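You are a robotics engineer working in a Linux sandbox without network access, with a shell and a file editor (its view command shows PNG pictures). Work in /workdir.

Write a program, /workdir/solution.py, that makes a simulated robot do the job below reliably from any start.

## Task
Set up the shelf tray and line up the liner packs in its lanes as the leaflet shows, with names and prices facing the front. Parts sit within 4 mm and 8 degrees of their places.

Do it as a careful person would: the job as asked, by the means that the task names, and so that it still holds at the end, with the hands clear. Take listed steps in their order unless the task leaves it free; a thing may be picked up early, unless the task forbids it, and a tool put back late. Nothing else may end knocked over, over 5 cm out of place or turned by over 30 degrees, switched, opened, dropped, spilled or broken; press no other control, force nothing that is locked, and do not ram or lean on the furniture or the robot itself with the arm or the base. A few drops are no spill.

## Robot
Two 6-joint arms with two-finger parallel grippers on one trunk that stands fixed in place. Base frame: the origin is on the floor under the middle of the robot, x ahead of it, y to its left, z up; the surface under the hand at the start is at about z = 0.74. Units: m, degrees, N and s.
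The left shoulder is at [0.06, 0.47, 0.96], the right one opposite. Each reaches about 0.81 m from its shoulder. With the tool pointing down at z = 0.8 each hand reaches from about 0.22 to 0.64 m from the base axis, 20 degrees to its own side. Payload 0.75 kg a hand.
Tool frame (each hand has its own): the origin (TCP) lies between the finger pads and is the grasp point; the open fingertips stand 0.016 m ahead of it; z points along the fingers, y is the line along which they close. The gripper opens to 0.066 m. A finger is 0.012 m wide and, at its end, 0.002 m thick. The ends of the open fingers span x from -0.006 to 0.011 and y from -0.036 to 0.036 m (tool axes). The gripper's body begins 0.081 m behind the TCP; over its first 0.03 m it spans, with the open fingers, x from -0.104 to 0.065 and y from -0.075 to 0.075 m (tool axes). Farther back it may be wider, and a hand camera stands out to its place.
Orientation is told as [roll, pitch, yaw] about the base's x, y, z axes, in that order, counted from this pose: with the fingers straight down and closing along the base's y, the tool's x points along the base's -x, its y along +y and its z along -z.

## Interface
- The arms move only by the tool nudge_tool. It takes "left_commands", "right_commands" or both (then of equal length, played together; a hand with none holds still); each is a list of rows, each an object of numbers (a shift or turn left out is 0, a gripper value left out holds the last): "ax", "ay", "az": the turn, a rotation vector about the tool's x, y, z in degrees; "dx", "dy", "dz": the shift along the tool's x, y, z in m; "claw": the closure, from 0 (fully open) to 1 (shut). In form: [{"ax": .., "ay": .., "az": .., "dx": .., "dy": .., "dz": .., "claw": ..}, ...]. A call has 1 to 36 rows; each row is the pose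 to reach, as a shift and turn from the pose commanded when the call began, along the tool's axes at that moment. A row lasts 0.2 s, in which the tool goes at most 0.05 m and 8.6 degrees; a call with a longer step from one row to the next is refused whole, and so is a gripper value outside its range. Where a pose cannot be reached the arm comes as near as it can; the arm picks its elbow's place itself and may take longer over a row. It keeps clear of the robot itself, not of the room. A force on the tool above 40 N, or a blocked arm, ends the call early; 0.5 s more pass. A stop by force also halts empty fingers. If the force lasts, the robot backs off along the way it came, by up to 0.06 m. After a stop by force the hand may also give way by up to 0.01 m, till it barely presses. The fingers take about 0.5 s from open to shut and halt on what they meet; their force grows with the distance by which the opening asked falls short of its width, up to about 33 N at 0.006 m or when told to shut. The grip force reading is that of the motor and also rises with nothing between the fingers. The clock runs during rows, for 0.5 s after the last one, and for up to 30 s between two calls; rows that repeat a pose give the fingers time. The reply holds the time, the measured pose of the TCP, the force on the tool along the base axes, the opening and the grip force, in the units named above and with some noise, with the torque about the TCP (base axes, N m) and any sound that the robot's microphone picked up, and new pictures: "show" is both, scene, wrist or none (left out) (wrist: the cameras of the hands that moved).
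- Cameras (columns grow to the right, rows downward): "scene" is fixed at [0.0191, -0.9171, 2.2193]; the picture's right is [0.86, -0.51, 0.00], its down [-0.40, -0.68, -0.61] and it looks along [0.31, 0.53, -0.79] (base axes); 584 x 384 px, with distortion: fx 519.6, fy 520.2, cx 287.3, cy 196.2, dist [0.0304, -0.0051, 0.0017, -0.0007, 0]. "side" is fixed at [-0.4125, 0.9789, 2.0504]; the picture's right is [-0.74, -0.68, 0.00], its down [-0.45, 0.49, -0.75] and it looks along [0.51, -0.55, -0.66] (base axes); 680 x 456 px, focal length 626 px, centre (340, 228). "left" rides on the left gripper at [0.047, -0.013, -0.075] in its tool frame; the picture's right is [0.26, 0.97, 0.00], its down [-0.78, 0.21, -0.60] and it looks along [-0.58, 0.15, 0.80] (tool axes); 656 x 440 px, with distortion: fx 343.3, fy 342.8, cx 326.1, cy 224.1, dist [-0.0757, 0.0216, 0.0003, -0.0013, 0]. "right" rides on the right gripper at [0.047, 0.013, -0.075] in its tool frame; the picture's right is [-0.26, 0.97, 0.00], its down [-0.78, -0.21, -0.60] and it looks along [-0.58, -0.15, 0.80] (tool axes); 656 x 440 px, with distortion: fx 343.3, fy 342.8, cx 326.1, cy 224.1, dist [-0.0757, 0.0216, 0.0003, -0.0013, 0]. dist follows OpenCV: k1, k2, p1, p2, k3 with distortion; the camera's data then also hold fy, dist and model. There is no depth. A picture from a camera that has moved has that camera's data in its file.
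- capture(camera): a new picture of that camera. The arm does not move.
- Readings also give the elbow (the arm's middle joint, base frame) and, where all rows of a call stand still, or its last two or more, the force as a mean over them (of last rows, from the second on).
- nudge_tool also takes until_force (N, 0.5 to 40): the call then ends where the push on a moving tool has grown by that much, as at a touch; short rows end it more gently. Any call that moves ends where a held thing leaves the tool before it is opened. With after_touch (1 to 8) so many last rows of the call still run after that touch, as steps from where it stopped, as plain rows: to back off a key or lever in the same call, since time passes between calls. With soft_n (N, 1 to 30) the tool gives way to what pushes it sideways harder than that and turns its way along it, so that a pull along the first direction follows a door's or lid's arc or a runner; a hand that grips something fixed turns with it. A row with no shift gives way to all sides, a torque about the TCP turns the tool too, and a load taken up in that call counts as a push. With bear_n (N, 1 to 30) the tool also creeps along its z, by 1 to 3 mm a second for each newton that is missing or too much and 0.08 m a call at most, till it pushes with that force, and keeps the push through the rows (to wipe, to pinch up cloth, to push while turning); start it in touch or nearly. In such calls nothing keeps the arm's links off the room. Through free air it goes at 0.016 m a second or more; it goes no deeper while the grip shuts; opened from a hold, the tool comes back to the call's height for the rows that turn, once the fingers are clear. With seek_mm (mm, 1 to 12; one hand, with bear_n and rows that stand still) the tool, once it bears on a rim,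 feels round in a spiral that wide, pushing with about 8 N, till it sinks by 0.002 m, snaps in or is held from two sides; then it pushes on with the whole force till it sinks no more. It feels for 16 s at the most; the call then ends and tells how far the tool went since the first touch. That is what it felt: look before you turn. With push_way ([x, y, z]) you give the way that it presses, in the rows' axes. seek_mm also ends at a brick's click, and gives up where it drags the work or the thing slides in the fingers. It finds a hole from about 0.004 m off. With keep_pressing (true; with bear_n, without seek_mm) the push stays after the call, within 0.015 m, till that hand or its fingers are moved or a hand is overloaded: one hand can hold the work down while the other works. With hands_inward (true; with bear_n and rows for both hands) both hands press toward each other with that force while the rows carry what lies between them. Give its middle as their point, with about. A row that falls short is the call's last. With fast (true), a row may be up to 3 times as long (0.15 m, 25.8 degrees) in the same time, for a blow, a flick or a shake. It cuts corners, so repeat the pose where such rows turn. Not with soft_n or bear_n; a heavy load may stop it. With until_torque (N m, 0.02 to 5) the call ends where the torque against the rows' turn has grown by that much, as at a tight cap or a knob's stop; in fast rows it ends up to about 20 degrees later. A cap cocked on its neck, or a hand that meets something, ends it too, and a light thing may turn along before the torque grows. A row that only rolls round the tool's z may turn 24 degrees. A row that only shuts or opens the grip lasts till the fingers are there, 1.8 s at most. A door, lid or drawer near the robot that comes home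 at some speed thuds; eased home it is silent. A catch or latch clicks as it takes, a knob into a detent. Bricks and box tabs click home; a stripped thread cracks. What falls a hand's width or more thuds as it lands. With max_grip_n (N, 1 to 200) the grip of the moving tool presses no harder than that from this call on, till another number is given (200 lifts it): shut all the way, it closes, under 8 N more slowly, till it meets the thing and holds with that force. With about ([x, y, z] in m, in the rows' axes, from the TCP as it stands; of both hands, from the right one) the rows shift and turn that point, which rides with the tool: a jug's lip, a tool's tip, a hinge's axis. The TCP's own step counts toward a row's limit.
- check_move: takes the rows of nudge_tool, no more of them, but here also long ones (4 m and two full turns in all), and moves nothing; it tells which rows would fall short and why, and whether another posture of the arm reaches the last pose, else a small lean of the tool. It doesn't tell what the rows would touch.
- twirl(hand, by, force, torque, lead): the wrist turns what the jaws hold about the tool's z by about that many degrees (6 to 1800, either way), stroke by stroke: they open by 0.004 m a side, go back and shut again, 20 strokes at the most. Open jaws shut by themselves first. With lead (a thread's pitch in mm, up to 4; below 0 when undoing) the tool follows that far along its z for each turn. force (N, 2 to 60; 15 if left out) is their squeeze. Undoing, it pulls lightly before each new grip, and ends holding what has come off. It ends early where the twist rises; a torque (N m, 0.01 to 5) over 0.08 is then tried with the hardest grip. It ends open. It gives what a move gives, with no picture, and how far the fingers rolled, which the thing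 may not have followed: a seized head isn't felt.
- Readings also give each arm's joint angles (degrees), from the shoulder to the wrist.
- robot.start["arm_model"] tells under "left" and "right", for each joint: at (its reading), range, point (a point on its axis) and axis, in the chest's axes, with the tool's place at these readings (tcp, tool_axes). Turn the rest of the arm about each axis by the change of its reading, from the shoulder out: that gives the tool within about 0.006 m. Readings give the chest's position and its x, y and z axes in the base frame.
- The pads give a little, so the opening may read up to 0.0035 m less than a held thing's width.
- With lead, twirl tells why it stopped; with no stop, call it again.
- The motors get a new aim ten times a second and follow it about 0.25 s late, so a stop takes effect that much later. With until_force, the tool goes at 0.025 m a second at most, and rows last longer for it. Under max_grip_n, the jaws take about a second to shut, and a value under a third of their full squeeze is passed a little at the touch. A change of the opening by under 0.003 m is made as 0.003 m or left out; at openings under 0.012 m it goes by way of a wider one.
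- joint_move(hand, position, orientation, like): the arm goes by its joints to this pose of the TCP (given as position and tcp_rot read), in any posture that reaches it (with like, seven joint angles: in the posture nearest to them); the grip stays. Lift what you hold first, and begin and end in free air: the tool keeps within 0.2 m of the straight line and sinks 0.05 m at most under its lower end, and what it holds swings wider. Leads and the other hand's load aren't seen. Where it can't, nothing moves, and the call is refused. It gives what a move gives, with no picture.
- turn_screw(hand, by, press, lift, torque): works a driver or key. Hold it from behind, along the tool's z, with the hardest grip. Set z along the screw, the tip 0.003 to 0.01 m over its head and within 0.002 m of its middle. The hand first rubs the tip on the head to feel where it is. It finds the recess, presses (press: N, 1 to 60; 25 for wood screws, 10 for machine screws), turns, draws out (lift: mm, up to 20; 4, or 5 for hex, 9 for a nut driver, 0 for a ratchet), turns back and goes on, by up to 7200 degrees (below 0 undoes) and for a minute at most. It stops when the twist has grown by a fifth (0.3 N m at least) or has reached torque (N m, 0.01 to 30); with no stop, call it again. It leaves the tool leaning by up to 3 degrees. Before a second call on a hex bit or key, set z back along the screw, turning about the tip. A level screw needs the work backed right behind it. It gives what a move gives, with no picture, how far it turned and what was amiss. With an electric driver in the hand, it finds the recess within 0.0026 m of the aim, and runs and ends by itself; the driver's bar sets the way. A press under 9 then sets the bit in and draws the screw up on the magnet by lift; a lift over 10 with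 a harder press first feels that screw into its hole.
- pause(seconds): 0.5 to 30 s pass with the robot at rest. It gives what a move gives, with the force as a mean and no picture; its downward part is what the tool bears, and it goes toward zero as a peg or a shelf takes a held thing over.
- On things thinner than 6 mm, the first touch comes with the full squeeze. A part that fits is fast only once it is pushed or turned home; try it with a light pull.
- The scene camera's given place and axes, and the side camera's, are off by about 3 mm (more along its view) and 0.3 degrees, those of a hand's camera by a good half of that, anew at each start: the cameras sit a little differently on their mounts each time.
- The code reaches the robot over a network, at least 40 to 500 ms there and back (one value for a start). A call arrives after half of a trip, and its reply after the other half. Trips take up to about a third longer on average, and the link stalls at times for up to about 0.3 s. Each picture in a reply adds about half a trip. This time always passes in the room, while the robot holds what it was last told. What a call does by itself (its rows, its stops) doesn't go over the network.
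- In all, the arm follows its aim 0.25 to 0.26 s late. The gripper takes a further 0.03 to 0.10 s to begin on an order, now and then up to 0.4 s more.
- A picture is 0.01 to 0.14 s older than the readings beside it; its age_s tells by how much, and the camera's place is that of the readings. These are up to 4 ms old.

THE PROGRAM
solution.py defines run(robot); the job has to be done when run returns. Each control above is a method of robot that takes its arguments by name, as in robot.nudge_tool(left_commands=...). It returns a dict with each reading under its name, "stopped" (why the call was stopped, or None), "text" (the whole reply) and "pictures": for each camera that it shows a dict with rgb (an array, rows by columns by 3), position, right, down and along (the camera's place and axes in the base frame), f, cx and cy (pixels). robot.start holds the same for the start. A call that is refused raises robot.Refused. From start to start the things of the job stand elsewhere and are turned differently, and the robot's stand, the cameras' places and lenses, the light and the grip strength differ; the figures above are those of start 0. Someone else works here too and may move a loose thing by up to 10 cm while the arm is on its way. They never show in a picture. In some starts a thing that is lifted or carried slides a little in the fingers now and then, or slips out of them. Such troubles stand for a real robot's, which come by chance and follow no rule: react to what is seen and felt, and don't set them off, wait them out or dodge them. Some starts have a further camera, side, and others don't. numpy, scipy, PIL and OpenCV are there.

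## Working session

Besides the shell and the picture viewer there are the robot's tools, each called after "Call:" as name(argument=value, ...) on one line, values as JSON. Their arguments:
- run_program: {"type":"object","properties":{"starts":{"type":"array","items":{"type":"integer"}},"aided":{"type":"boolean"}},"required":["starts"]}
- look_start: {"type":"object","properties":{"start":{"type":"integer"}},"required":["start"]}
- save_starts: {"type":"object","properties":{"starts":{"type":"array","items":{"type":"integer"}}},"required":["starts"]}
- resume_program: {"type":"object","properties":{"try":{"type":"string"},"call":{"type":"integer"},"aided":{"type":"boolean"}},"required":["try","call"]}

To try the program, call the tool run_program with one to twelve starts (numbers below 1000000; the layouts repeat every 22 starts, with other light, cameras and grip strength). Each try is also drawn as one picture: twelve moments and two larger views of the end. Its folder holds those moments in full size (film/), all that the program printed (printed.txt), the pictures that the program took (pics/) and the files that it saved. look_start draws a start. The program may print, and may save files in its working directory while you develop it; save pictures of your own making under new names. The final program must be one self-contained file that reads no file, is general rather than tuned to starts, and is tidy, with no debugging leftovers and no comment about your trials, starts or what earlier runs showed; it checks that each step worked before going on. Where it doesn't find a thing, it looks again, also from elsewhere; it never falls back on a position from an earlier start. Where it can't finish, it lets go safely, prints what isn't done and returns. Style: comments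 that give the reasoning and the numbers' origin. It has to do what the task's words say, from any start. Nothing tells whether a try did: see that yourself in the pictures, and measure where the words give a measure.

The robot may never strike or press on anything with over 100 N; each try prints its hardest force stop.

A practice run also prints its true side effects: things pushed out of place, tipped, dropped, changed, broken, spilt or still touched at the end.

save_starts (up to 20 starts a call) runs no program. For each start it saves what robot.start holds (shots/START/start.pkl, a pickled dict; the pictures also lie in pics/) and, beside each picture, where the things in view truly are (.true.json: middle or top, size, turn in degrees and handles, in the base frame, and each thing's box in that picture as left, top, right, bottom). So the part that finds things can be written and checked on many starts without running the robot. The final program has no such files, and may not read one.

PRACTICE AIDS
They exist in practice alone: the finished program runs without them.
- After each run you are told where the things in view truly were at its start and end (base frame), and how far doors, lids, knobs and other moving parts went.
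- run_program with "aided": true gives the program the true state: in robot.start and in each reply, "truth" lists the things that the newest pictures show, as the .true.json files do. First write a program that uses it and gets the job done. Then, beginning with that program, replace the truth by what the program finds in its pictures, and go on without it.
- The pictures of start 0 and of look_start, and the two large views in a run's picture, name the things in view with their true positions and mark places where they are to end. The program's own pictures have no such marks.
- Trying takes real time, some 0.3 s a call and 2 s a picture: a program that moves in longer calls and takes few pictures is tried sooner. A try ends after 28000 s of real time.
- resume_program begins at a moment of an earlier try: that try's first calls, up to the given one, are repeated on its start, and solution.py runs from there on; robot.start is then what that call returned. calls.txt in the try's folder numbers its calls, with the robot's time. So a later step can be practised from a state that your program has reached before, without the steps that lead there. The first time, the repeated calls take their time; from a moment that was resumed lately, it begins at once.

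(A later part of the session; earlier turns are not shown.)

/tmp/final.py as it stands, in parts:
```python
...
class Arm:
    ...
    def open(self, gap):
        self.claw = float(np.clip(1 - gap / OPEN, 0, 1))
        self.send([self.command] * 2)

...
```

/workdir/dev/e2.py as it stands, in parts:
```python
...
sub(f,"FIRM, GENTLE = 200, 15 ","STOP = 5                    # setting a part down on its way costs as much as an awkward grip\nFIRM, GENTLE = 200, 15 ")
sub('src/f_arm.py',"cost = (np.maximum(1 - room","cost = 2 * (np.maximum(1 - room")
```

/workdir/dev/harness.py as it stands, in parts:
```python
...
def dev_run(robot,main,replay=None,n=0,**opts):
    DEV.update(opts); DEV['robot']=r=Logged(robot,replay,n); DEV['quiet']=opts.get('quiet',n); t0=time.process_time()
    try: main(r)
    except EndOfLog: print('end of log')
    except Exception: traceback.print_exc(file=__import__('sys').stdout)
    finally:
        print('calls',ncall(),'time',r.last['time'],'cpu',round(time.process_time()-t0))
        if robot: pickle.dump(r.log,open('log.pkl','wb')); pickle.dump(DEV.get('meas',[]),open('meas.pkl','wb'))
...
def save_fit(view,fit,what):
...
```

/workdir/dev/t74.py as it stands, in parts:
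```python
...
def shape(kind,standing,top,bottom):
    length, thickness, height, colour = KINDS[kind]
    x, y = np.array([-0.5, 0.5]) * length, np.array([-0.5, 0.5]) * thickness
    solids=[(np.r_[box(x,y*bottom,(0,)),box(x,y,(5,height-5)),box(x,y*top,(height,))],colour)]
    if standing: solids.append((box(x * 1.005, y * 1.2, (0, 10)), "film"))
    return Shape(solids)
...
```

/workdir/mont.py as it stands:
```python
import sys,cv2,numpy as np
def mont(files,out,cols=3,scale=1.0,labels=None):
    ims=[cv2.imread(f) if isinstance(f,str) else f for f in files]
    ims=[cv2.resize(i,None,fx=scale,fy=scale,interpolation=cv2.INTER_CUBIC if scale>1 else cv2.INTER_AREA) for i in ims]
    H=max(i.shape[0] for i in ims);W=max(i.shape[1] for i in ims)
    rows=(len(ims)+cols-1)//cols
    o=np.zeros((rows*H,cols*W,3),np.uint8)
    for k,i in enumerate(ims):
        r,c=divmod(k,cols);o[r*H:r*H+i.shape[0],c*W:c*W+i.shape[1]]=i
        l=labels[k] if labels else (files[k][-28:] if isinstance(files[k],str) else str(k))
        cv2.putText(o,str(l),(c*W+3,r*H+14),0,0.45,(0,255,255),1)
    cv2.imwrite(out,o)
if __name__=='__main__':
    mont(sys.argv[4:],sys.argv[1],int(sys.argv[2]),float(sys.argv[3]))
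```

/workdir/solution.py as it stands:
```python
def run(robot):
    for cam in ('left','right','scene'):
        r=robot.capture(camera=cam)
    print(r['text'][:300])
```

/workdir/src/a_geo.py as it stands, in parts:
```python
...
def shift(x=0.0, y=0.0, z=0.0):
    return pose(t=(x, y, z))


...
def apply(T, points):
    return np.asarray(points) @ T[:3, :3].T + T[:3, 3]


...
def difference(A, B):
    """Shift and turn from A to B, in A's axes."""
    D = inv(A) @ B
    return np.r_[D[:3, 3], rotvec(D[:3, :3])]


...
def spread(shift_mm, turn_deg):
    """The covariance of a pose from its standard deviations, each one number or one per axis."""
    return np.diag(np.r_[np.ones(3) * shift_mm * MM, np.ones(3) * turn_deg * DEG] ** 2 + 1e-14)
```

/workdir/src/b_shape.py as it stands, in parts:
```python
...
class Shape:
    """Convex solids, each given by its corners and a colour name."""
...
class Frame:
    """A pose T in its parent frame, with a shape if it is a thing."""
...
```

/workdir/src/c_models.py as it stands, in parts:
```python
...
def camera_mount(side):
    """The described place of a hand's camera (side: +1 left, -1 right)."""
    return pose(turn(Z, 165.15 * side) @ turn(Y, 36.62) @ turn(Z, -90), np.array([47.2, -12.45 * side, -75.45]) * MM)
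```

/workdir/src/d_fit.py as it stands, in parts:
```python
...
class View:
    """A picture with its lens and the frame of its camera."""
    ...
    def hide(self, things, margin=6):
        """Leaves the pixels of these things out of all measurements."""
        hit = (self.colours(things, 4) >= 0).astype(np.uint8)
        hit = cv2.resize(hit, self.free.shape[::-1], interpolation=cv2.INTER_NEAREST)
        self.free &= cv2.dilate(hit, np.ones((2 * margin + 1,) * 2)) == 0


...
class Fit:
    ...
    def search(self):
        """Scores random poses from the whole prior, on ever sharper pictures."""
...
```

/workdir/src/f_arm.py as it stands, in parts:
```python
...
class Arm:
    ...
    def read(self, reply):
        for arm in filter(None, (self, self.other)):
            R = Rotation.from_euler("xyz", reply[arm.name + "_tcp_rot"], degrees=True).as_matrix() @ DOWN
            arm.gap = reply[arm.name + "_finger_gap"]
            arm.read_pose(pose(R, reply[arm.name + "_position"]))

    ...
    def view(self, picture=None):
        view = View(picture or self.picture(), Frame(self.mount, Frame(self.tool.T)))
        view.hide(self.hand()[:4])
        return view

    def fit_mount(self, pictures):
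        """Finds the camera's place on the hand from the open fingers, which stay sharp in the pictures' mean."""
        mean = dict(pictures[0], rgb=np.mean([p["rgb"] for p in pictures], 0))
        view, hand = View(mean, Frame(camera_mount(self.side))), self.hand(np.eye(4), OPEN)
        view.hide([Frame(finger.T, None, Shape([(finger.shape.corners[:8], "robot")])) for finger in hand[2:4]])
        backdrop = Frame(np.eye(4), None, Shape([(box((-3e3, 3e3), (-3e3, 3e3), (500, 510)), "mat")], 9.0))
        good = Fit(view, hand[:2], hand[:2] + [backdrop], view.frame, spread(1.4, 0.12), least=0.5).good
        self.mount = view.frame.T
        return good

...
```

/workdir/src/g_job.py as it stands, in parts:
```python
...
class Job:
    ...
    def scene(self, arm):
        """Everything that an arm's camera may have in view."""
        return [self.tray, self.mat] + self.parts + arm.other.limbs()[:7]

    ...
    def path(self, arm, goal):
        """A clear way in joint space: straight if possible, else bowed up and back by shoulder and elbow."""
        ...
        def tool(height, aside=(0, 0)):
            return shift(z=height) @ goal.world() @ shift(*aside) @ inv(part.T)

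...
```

```bash
cd /workdir && ls runs/069_start197/pics; python3 -c "
import cv2,sys,glob
sys.path.insert(0,'.')
from mont import mont
f=sorted(glob.glob('runs/069_start197/pics/*.png'))
f=[x for x in f if 'scene' not in x and 'side' not in x][-2:]
print(f)
mont(f,'/tmp/m.png',2,1.3)"
```

```text
101_left.json
101_left.png
102_right.json
102_right.png
103_scene.json
103_scene.png
['runs/069_start197/pics/101_left.png', 'runs/069_start197/pics/102_right.png']
```

View /tmp/m.png

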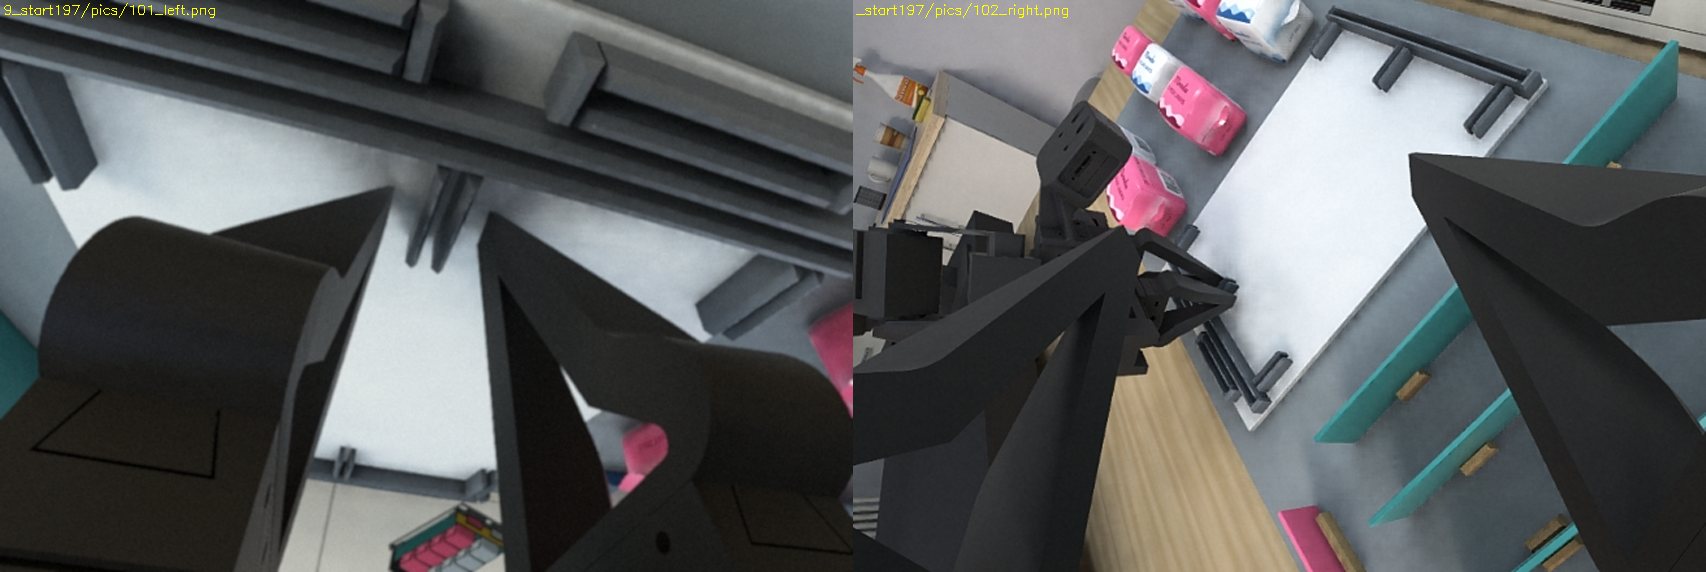

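```bash
cd /workdir && cat > dev/t150.py <<'EOF'
import os,sys,json
src=open('/workdir/runs/068_start197/solution.py').read()
os.chdir('/tmp/rpd')
exec(compile(src,'s','exec'))
spy(Job,'locate_tray',lambda r,s: DEV.update(job=s))
def fm(r,s,pics):
    cv2.imwrite(f'/tmp/rpd/mean_{s.name}.png',np.mean([p['rgb'] for p in pics],0)[...,::-1].astype('uint8'))
spy(Arm,'fit_mount',fm)
def draw(view,fit,what):
    if what=='fingers': save_fit(view,fit,what)
dev_run(None,main,'068_start197',74,quiet=0,fits=1,draw=draw)
job=DEV['job']; L,R=job.arms
print('errors L',L.errors[:6],L.errors[6:9]/MM,L.errors[9:15],L.errors[15:]/MM)
print('errors R',R.errors[:6],R.errors[6:9]/MM,R.errors[9:15],R.errors[15:]/MM)
def load(n):
    j=json.load(open(f'/workdir/runs/069_start197/pics/{n}.json')); print(j)
    j['rgb']=cv2.imread(f'/workdir/runs/069_start197/pics/{n}.png')[...,::-1]; return j
DEV['draw']=save_fit
print('tip model',apply(inv(job.tray.T)@L.tool.T,TIP)/MM,'gap',L.gap)
p=load('101_left'); p0=dict(DEV['robot'].start['pictures']['left'],rgb=p['rgb'])
v=L.view(p0); f=Fit(v,[job.tray],job.scene(L),v.frame.parent,spread(4,1))
print('tip by own camera',apply(inv(job.tray.T)@v.frame.parent.T,TIP)/MM)
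EOF
python3 dev/t150.py 2>&1 | cut -c1-220 | grep -v "ticket\|divider\|fence\|back plate"; ls /tmp/rpd/fits
```

```text
[3]     fit tray ok 0.60 n=54 moved [-2.  -4.3 -0.   0.   0.  -0.4] sd [1.  1.2 0.1 0.  0.  0.6]
[3] tray at [552.   59.7] -0.40521391505341925
[21]     fit fingers ok 0.58 n=156 moved [-0.6 -2.9  0.6  0.   0.   0.1] sd [0.2 0.2 0.2 0.1 0.1 0.1]
[21]     fit tray ok 0.92 n=427 moved [  4.8   1.5 -11.5   0.9  -1.4   2.1] sd [0.2 0.5 0.3 0.1 0.1 0. ]
[21]     fit tray ok 0.90 n=396 moved [-7.4  6.6 -2.5 -0.  -0.5 -0.5] sd [0.5 0.8 0.4 0.2 0.1 0.1]
[21]     fit tray ok 0.92 n=294 moved [ 0.6  0.5  0.  -0.   0.  -0. ] sd [0.5 0.6 0.5 0.1 0.1 0.1]
[21]     fit tray ok 0.84 n=281 moved [-0.6  0.6 -1.3  0.2  0.  -0.1] sd [0.5 0.4 0.5 0.1 0.1 0.1]
[21]     fit tray ok 0.89 n=366 moved [ 3.1 -0.7  0.2  0.   0.1 -0. ] sd [0.5 0.6 0.2 0.1 0.1 0.1]
[21]     fit tray ok 0.93 n=282 moved [-0.5 -0.2  0.   0.  -0.   0. ] sd [0.7 0.6 0.4 0.1 0.1 0.1]
[21]     fit tray ok 0.94 n=266 moved [ 1.3 -0.6  0.1 -0.  -0.1 -0.1] sd [0.3 0.3 0.3 0.1 0.1 0.1]
[21]     fit tray ok 0.88 n=272 moved [-0.  -0.8 -0.3 -0.1  0.   0. ] sd [0.3 0.4 0.1 0.1 0.1 0. ]
[21] calibrated left [-0.6  0.8 -0.1  0.7 -1.7  1.1] [-4.6 15.6  4.6] mount [-0.6 -2.9  0.6  0.   0.   0.1]
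[39]     fit fingers ok 0.87 n=232 moved [ 2.   0.9 -0.8  0.1  0.1 -0.1] sd [0.1 0.1 0.1 0.1 0.1 0. ]
[39]     fit tray ok 0.95 n=416 moved [-0.4 15.1  3.6 -0.4 -1.4  2.3] sd [0.2 0.4 0.3 0.1 0.1 0. ]
[39]     fit tray ok 0.97 n=362 moved [ 0.3  2.3 -1.7 -0.6 -0.1  0.2] sd [0.4 0.4 0.2 0.1 0.1 0.1]
[39]     fit tray ok 0.90 n=301 moved [ 0.8 -0.2 -0.3 -0.1 -0.  -0.1] sd [0.4 0.8 0.4 0.1 0.1 0.1]
[39]     fit tray ok 0.97 n=344 moved [ 0.1  1.1  0.3  0.  -0.   0. ] sd [0.4 0.3 0.4 0.1 0.1 0.1]
[39]     fit tray ok 0.95 n=282 moved [-0.2  0.4 -0.3 -0.1 -0.   0. ] sd [0.6 0.7 0.4 0.1 0.1 0.1]
[39]     fit tray ok 0.97 n=230 moved [ 0.3 -0.1 -0.  -0.1 -0.  -0. ] sd [0.5 0.5 0.3 0.1 0.1 0.1]
[39]     fit tray ok 0.95 n=278 moved [ 0.4 -0.2  0.5 -0.1  0.1 -0. ] sd [0.3 0.3 0.3 0.1 0.1 0.1]
[39]     fit tray ok 0.93 n=273 moved [ 0.1 -0.1 -0.1 -0.  -0.  -0. ] sd [0.4 0.3 0.2 0.1 0.1 0.1]
[39] calibrated right [-0.2 -0.5  0.4 -0.9 -1.1  2.9] [-7.6 13.9 -0.4] mount [ 2.   0.9 -0.8  0.1  0.1 -0.1]
[65] survey -> 15 missing []
[70]     fit tray ok 0.94 n=271 moved [-0.7  0.2 -0.2  0.1 -0.1  0.1] sd [0.1 0.2 0.2 0.1 0.1 0.1]
end of log
calls 74 time 230.5 cpu 33
errors L [-0.6  0.8 -0.1  0.7 -1.7  1.1] [-4.6 15.6  4.6] [ 0.  -0.2 -0.  -0.   0.3  0.2] [ 2.7  1.   1.8 -2.3 -5.2]
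errors R [-0.2 -0.5  0.4 -0.9 -1.1  2.9] [-7.6 13.9 -0.4] [-0.2 -0.1  0.  -0.1  0.   0.1] [-0.1  0.9  0.1  0.2  0.7]
tip model [-98.2  -1.7  15.9] gap 0.0235
{'position': [0.3931, 0.0429, 0.8314], 'right': [-0.2816, 0.9574, -0.0639], 'down': [0.5854, 0.2242, 0.7792], 'along': [0.7604, 0.182, -0.6236], 'f': 343.3, 'cx': 326.1, 'cy': 224.1, 'fy': 342.8, 'dist': [-0.0757, 0.0216
[74]     fit tray ok 0.84 n=417 moved [ 1.5 -0.3  0.7  0.5 -0.2  0.2] sd [0.  0.1 0.1 0.1 0.  0. ]
tip by own camera [-99.4  -2.1  14.8]
0021_001_fingers.jpg
0039_002_fingers.jpg
0074_003_tray.jpg
```

```bash
cd /workdir && python3 mont.py /tmp/m.png 2 1.4 /tmp/rpd/fits/0021_001_fingers.jpg /tmp/rpd/fits/0039_002_fingers.jpg /tmp/rpd/mean_left.png /tmp/rpd/fits/0074_003_tray.jpg; cat runs/069_start197/pics/101_left.json; cat runs/068_start197/pics/*left.json | head -c 600
```

```text
{"position": [0.3931, 0.0429, 0.8314], "right": [-0.2816, 0.9574, -0.0639], "down": [0.5854, 0.2242, 0.7792], "along": [0.7604, 0.182, -0.6236], "f": 343.3, "cx": 326.1, "cy": 224.1, "fy": 342.8, "dist": [-0.0757, 0.0216, 0.0003, -0.0013, 0], "model": "radial", "age_s": 0.046}{"position": [0.369, 0.7595, 1.0652], "right": [-0.2584, 0.9661, -0.0063], "down": [0.7819, 0.2129, 0.586], "along": [0.5675, 0.1464, -0.8103], "f": 343.3, "cx": 326.1, "cy": 224.1, "fy": 342.8, "dist": [-0.0757, 0.0216, 0.0003, -0.0013, 0], "model": "radial", "age_s": 0.032}{"position": [0.2928, 0.0607, 0.9774], "right": [-0.0004, 1.0, 0.0024], "down": [0.536, -0.0018, 0.8443], "along": [0.8443, 0.0016, -0.536], "f": 343.3, "cx": 326.1, "cy": 224.1, "fy": 342.8, "dist": [-0.0757, 0.0216, 0.0003, -0.0013, 0], "model": "radial", "age_s": 0.039}{"position": [0.4483, 0.1336, 1.0642], "right": [-0
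```

View /tmp/m.png

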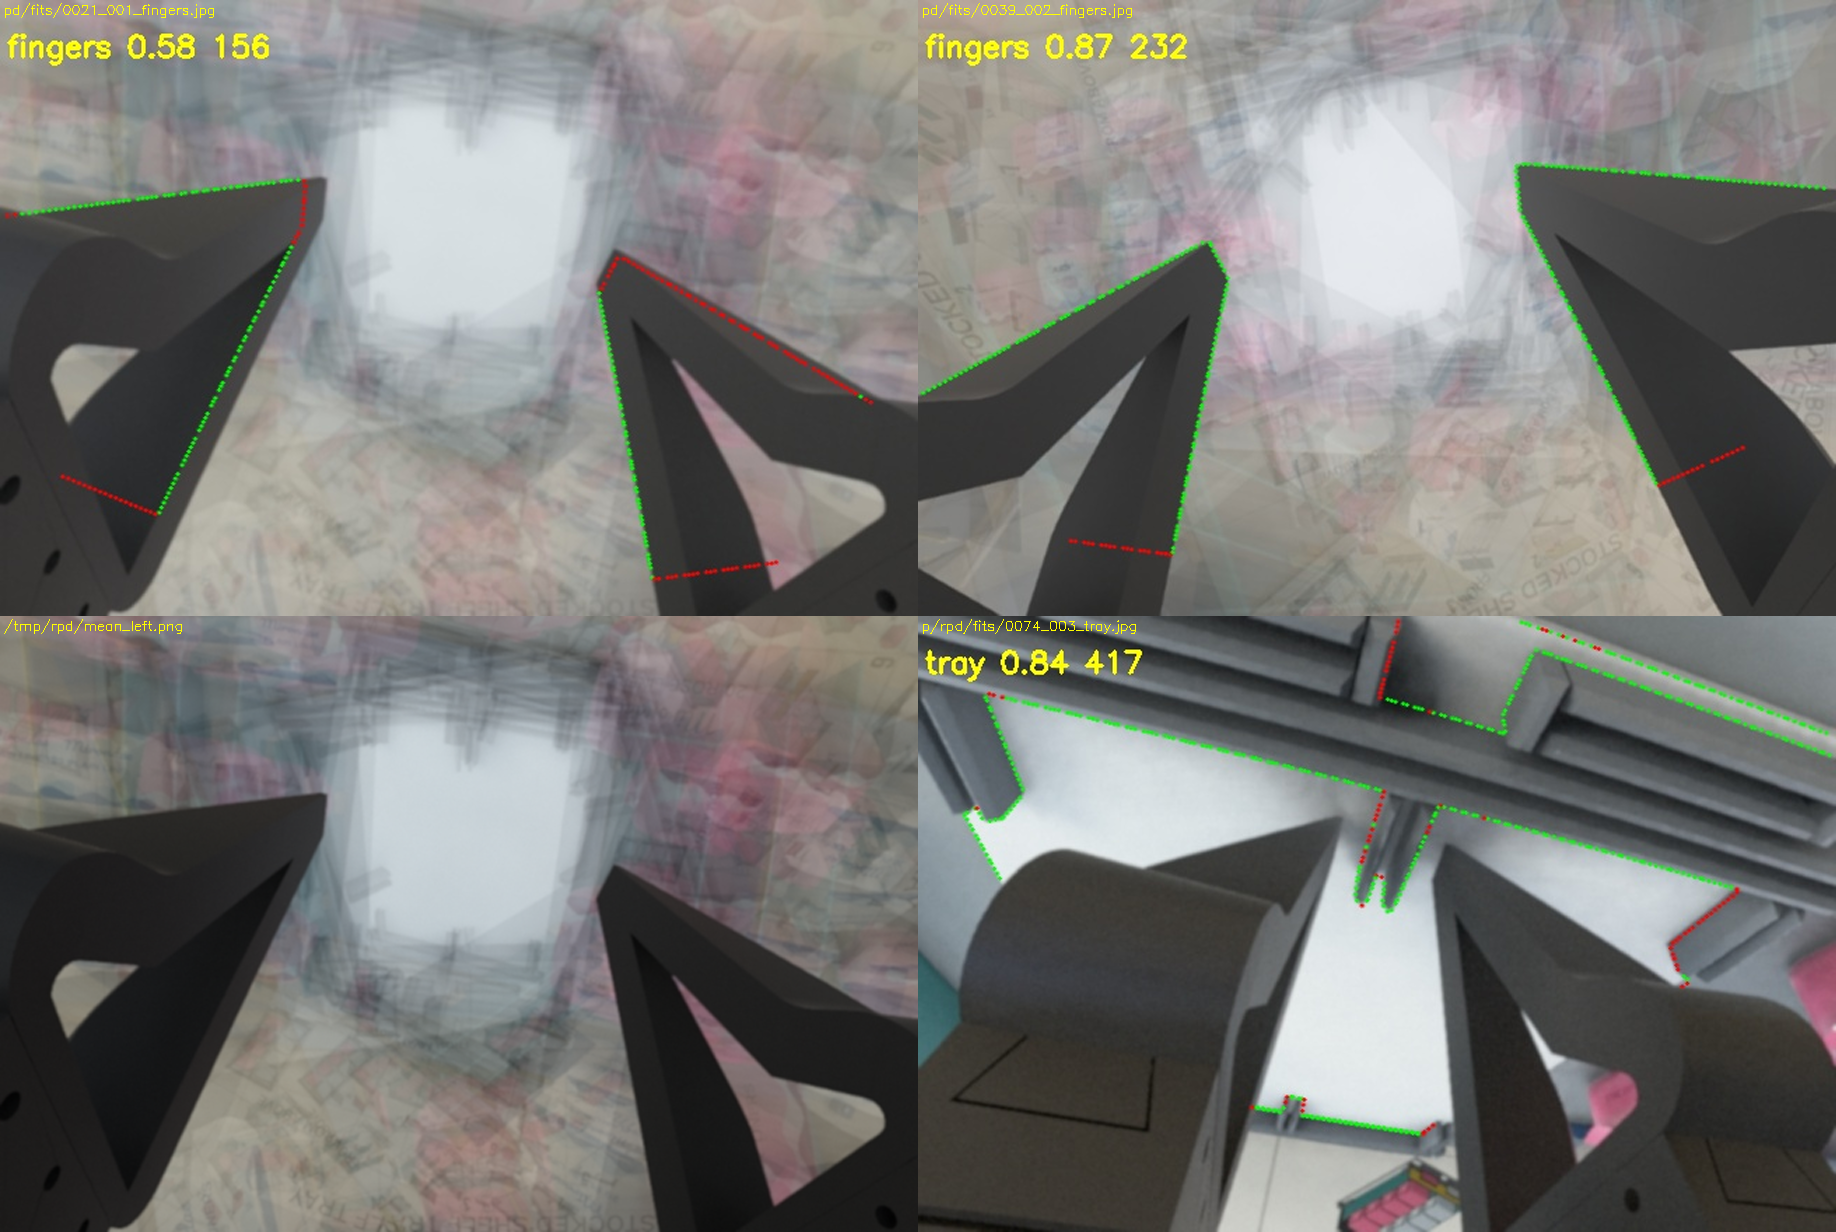

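```bash
cd /workdir && nproc && cat > dev/t151.py <<'EOF'
import glob,pickle,cv2,numpy as np,re
from multiprocessing import Pool
def one(f):
    try: d=pickle.load(open(f,'rb'))
    except Exception: return None
    out={}
    for cam in ('left','right'):
        pics=[r['pictures'][cam] for n,kw,r in d[1:60] if n=='capture' and cam in r['pictures'] and r.get(cam+'_finger_gap',.066)>.064][:8]
        if len(pics)==8: out[cam]=dict(pics[0],rgb=np.mean([cv2.imdecode(p['rgb'],1) for p in pics],0).astype('float32'))
    return f,out
files={}
for f in sorted(glob.glob('runs/*/log.pkl')):
    if int(f.split('/')[1][:3])>=20: files[re.search(r'start(\d+)',f).group(1)]=f
with Pool(4) as p: res=[r for r in p.map(one,list(files.values())) if r]
pickle.dump(res,open('/tmp/means.pkl','wb')); print(len(res),sum(len(o) for f,o in res))
EOF
time python3 dev/t151.py; for n in 174 189; do ls runs/06[23]_start$n/pics | grep png | head -22 | tr '\n' ' '; echo; done
```

```text
2
148 296
000_left.png 000_right.png 000_scene.png 000_side.png 003_scene.png 006_left.png 009_left.png 012_left.png 014_left.png 017_left.png 019_left.png 022_left.png 024_left.png 029_right.png 031_right.png 034_right.png 036_right.png 040_right.png 043_right.png 046_right.png 050_right.png 053_left.png 
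000_left.png 000_right.png 000_scene.png 000_side.png 003_scene.png 006_left.png 009_left.png 012_left.png 014_left.png 017_left.png 019_left.png 022_left.png 024_left.png 029_right.png 031_right.png 034_right.png 036_right.png 040_right.png 042_right.png 045_right.png 049_right.png 052_left.png 
real	0m18.530s
user	0m24.736s
sys	0m5.258s
```

```bash
cd /workdir && cat > dev/t152.py <<'EOF'
import glob,pickle,json,re,os,sys
exec(''.join(open(f).read() for f in sorted(glob.glob('/workdir/src/[a-f]_*.py'))))
res=pickle.load(open('/tmp/means.pkl','rb')); have={re.search(r'start(\d+)',f).group(1) for f,o in res}
for d in sorted(glob.glob('runs/0[456]*_start*')):
    n=re.search(r'start(\d+)',d).group(1)
    if n in have: continue
    out={}
    for cam in ('left','right'):
        fs=sorted(glob.glob(f'{d}/pics/*_{cam}.png'),key=lambda f:int(os.path.basename(f).split('_')[0]))[1:9]
        if len(fs)==8: out[cam]=dict(json.load(open(fs[0][:-3]+'json')),rgb=np.mean([cv2.imread(f)[...,::-1] for f in fs],0).astype('float32'))
    if out: res.append((d,out)); have.add(n)
pickle.dump(res,open('/tmp/means2.pkl','wb')); print(len(res))
EOF
python3 dev/t152.py
cat > dev/t153.py <<'EOF'
import glob,pickle,json,re,os,sys,time
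exec(''.join(open(f).read() for f in sorted(glob.glob('/workdir/src/[a-f]_*.py'))))
cv2.setNumThreads(1)
np.set_printoptions(precision=2,suppress=True,linewidth=200)
res=pickle.load(open('/tmp/means2.pkl','rb'))
class A: tool=Frame(np.eye(4)); gap=OPEN
def fit(mean,side,prior,start=np.eye(4)):
    view,hand=View(mean,Frame(camera_mount(side)@start)),Arm.hand(A,np.eye(4),OPEN)
    view.hide([Frame(finger.T, None, Shape([(finger.shape.corners[:8], "robot")])) for finger in hand[2:4]])
    backdrop = Frame(np.eye(4), None, Shape([(box((-3e3, 3e3), (-3e3, 3e3), (500, 510)), "mat")], 9.0))
    f=Fit(view, hand[:2], hand[:2] + [backdrop], view.frame, prior, least=0.1)
    return np.r_[f.share,f.count,difference(camera_mount(side),view.frame.T)/(MM,MM,MM,DEG,DEG,DEG)]
def one(a):
    f,o=a
    return [(f,cam,fit(m,s,spread(1.4,.12)),fit(m,s,spread((1.4,1.4,3),.12)),[fit(m,s,spread((1.4,1.4,2),.12),shift(z=z*MM)) for z in (0,-4,4)]) for cam,m in o.items() for s in [1 if cam=='left' else -1]]
from multiprocessing import Pool
if __name__=='__main__':
    with Pool(2) as p: out=sum(p.map(one,res),[])
    pickle.dump(out,open('/tmp/mfits.pkl','wb'))
    A0,A1=(np.array([o[k] for o in out]) for k in (2,3)); A2=np.array([max(o[4],key=lambda x:x[1]) for o in out])
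    for a in (A0,A1,A2): print('share pct',np.percentile(a[:,0],[0,1,5,25,50,100]),'mean',a[:,2:].mean(0),'sd',a[:,2:].std(0),'range z',a[:,4].min(),a[:,4].max())
    for o,a,b,c in zip(out,A0,A1,A2):
        if min(a[0],b[0],c[0])<0.75 or np.abs(a-c)[2:5].max()>.6 or np.abs(b-c)[2:5].max()>.6: print(o[0],o[1],a[[0,2,3,4]],b[[0,2,3,4]],c[[0,2,3,4]])
EOF
time OMP_NUM_THREADS=1 python3 dev/t153.py
```

```text
197
share pct [0.58 0.84 0.85 0.86 0.86 0.88] mean [0.03 0.33 0.06 0.03 0.02 0.02] sd [1.04 0.97 1.95 0.06 0.06 0.09] range z -5.534263220779212 5.880967319621746
share pct [0.83 0.84 0.85 0.86 0.86 0.88] mean [0.03 0.33 0.04 0.03 0.02 0.02] sd [1.05 0.96 2.   0.06 0.06 0.09] range z -7.810100550927984 5.899858816758973
share pct [0.74 0.75 0.83 0.84 0.84 0.9 ] mean [0.03 0.33 0.05 0.02 0.02 0.02] sd [1.05 0.96 1.99 0.06 0.06 0.09] range z -7.790763895241373 5.891140217384516
runs/068_start197/log.pkl left [ 0.58 -0.56 -2.85  0.64] [ 0.84 -2.43  0.13 -7.81] [ 0.84 -2.43  0.12 -7.79]
runs/062_start184 right [ 0.85 -1.25  2.39 -2.63] [ 0.85 -1.26  2.4  -2.65] [ 0.75 -1.25  2.4  -2.64]
runs/063_start193 left [ 0.85  0.98  1.84 -5.35] [ 0.84  0.99  1.84 -5.38] [ 0.75  0.99  1.83 -5.35]
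runs/063_start196 left [ 0.85  0.56  0.66 -4.76] [ 0.85  0.57  0.67 -4.79] [ 0.74  0.57  0.65 -4.76]
real	2m3.238s
user	3m26.109s
sys	0m34.358s
```

```bash
cd /workdir && cat > dev/t154.py <<'EOF'
exec(open('/workdir/dev/t153.py').read().split("def one(a)")[0])
out=pickle.load(open('/tmp/mfits.pkl','rb')); truth={(o[0],o[1]):o[3][2:] for o in out}
def one(a):
    i,(f,o)=a; rng=np.random.default_rng(i); rows=[]
    for cam,m in o.items():
        s=1 if cam=='left' else -1; t=truth[f,cam]
        err=rng.normal(size=3); err*=rng.uniform(3,5)/np.linalg.norm(err)*np.array([1,1,2])    # 3 to 5 sigma
        start=shift(*(t[:3]-err)*MM)
        rs=[fit(m,s,spread(k*np.array([1.4,1.4,3]),.12),start) for k in (1,2)]
        rows.append([[r[0],np.abs(r[2:5]-t[:3]).max()] for r in rs])
    return rows
from multiprocessing import Pool
with Pool(2) as p: R=np.array(sum(p.map(one,list(enumerate(res))),[]))
for k in (0,1):
    ok=R[:,k,1]<.7; print(k,'right',ok.mean(),'min share of right',R[ok,k,0].min(),'shares of wrong',np.sort(R[~ok,k,0])[::-1][:12])
print('either',((R[:,0,1]<.7)|(R[:,1,1]<.7)).mean())
EOF
time OMP_NUM_THREADS=1 python3 dev/t154.py
```

```text
0 right 1.0 min share of right 0.740506329113924 shares of wrong []
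1 right 1.0 min share of right 0.740506329113924 shares of wrong []
either 1.0
real	0m47.327s
user	1m25.572s
sys	0m5.550s
```

```bash
cd /workdir && python3 - <<'EOF'
p='src/f_arm.py'; s=open(p).read()
old='''        good = Fit(view, hand[:2], hand[:2] + [backdrop], view.frame, spread(1.4, 0.12), least=0.5).good
'''
new='''        # The camera is off most along its view. An outline that locks onto a finger's inner edge matches by under 0.6.
        good = Fit(view, hand[:2], hand[:2] + [backdrop], view.frame, spread((1.4, 1.4, 3), 0.12), least=0.68).good
'''
assert old in s; open(p,'w').write(s.replace(old,new))
EOF
cat src/[a-z]_*.py > solution.py && python3 -c "import ast;ast.parse(open('solution.py').read())" && (python3 -m pyflakes solution.py 2>/dev/null | head); awk 'length>125' solution.py; cp solution.py old/solution_070.py; cp -r src old/src_070; md5sum solution.py
```

```text
23a8963f8f2f180ae11918f59ec41786  solution.py
```

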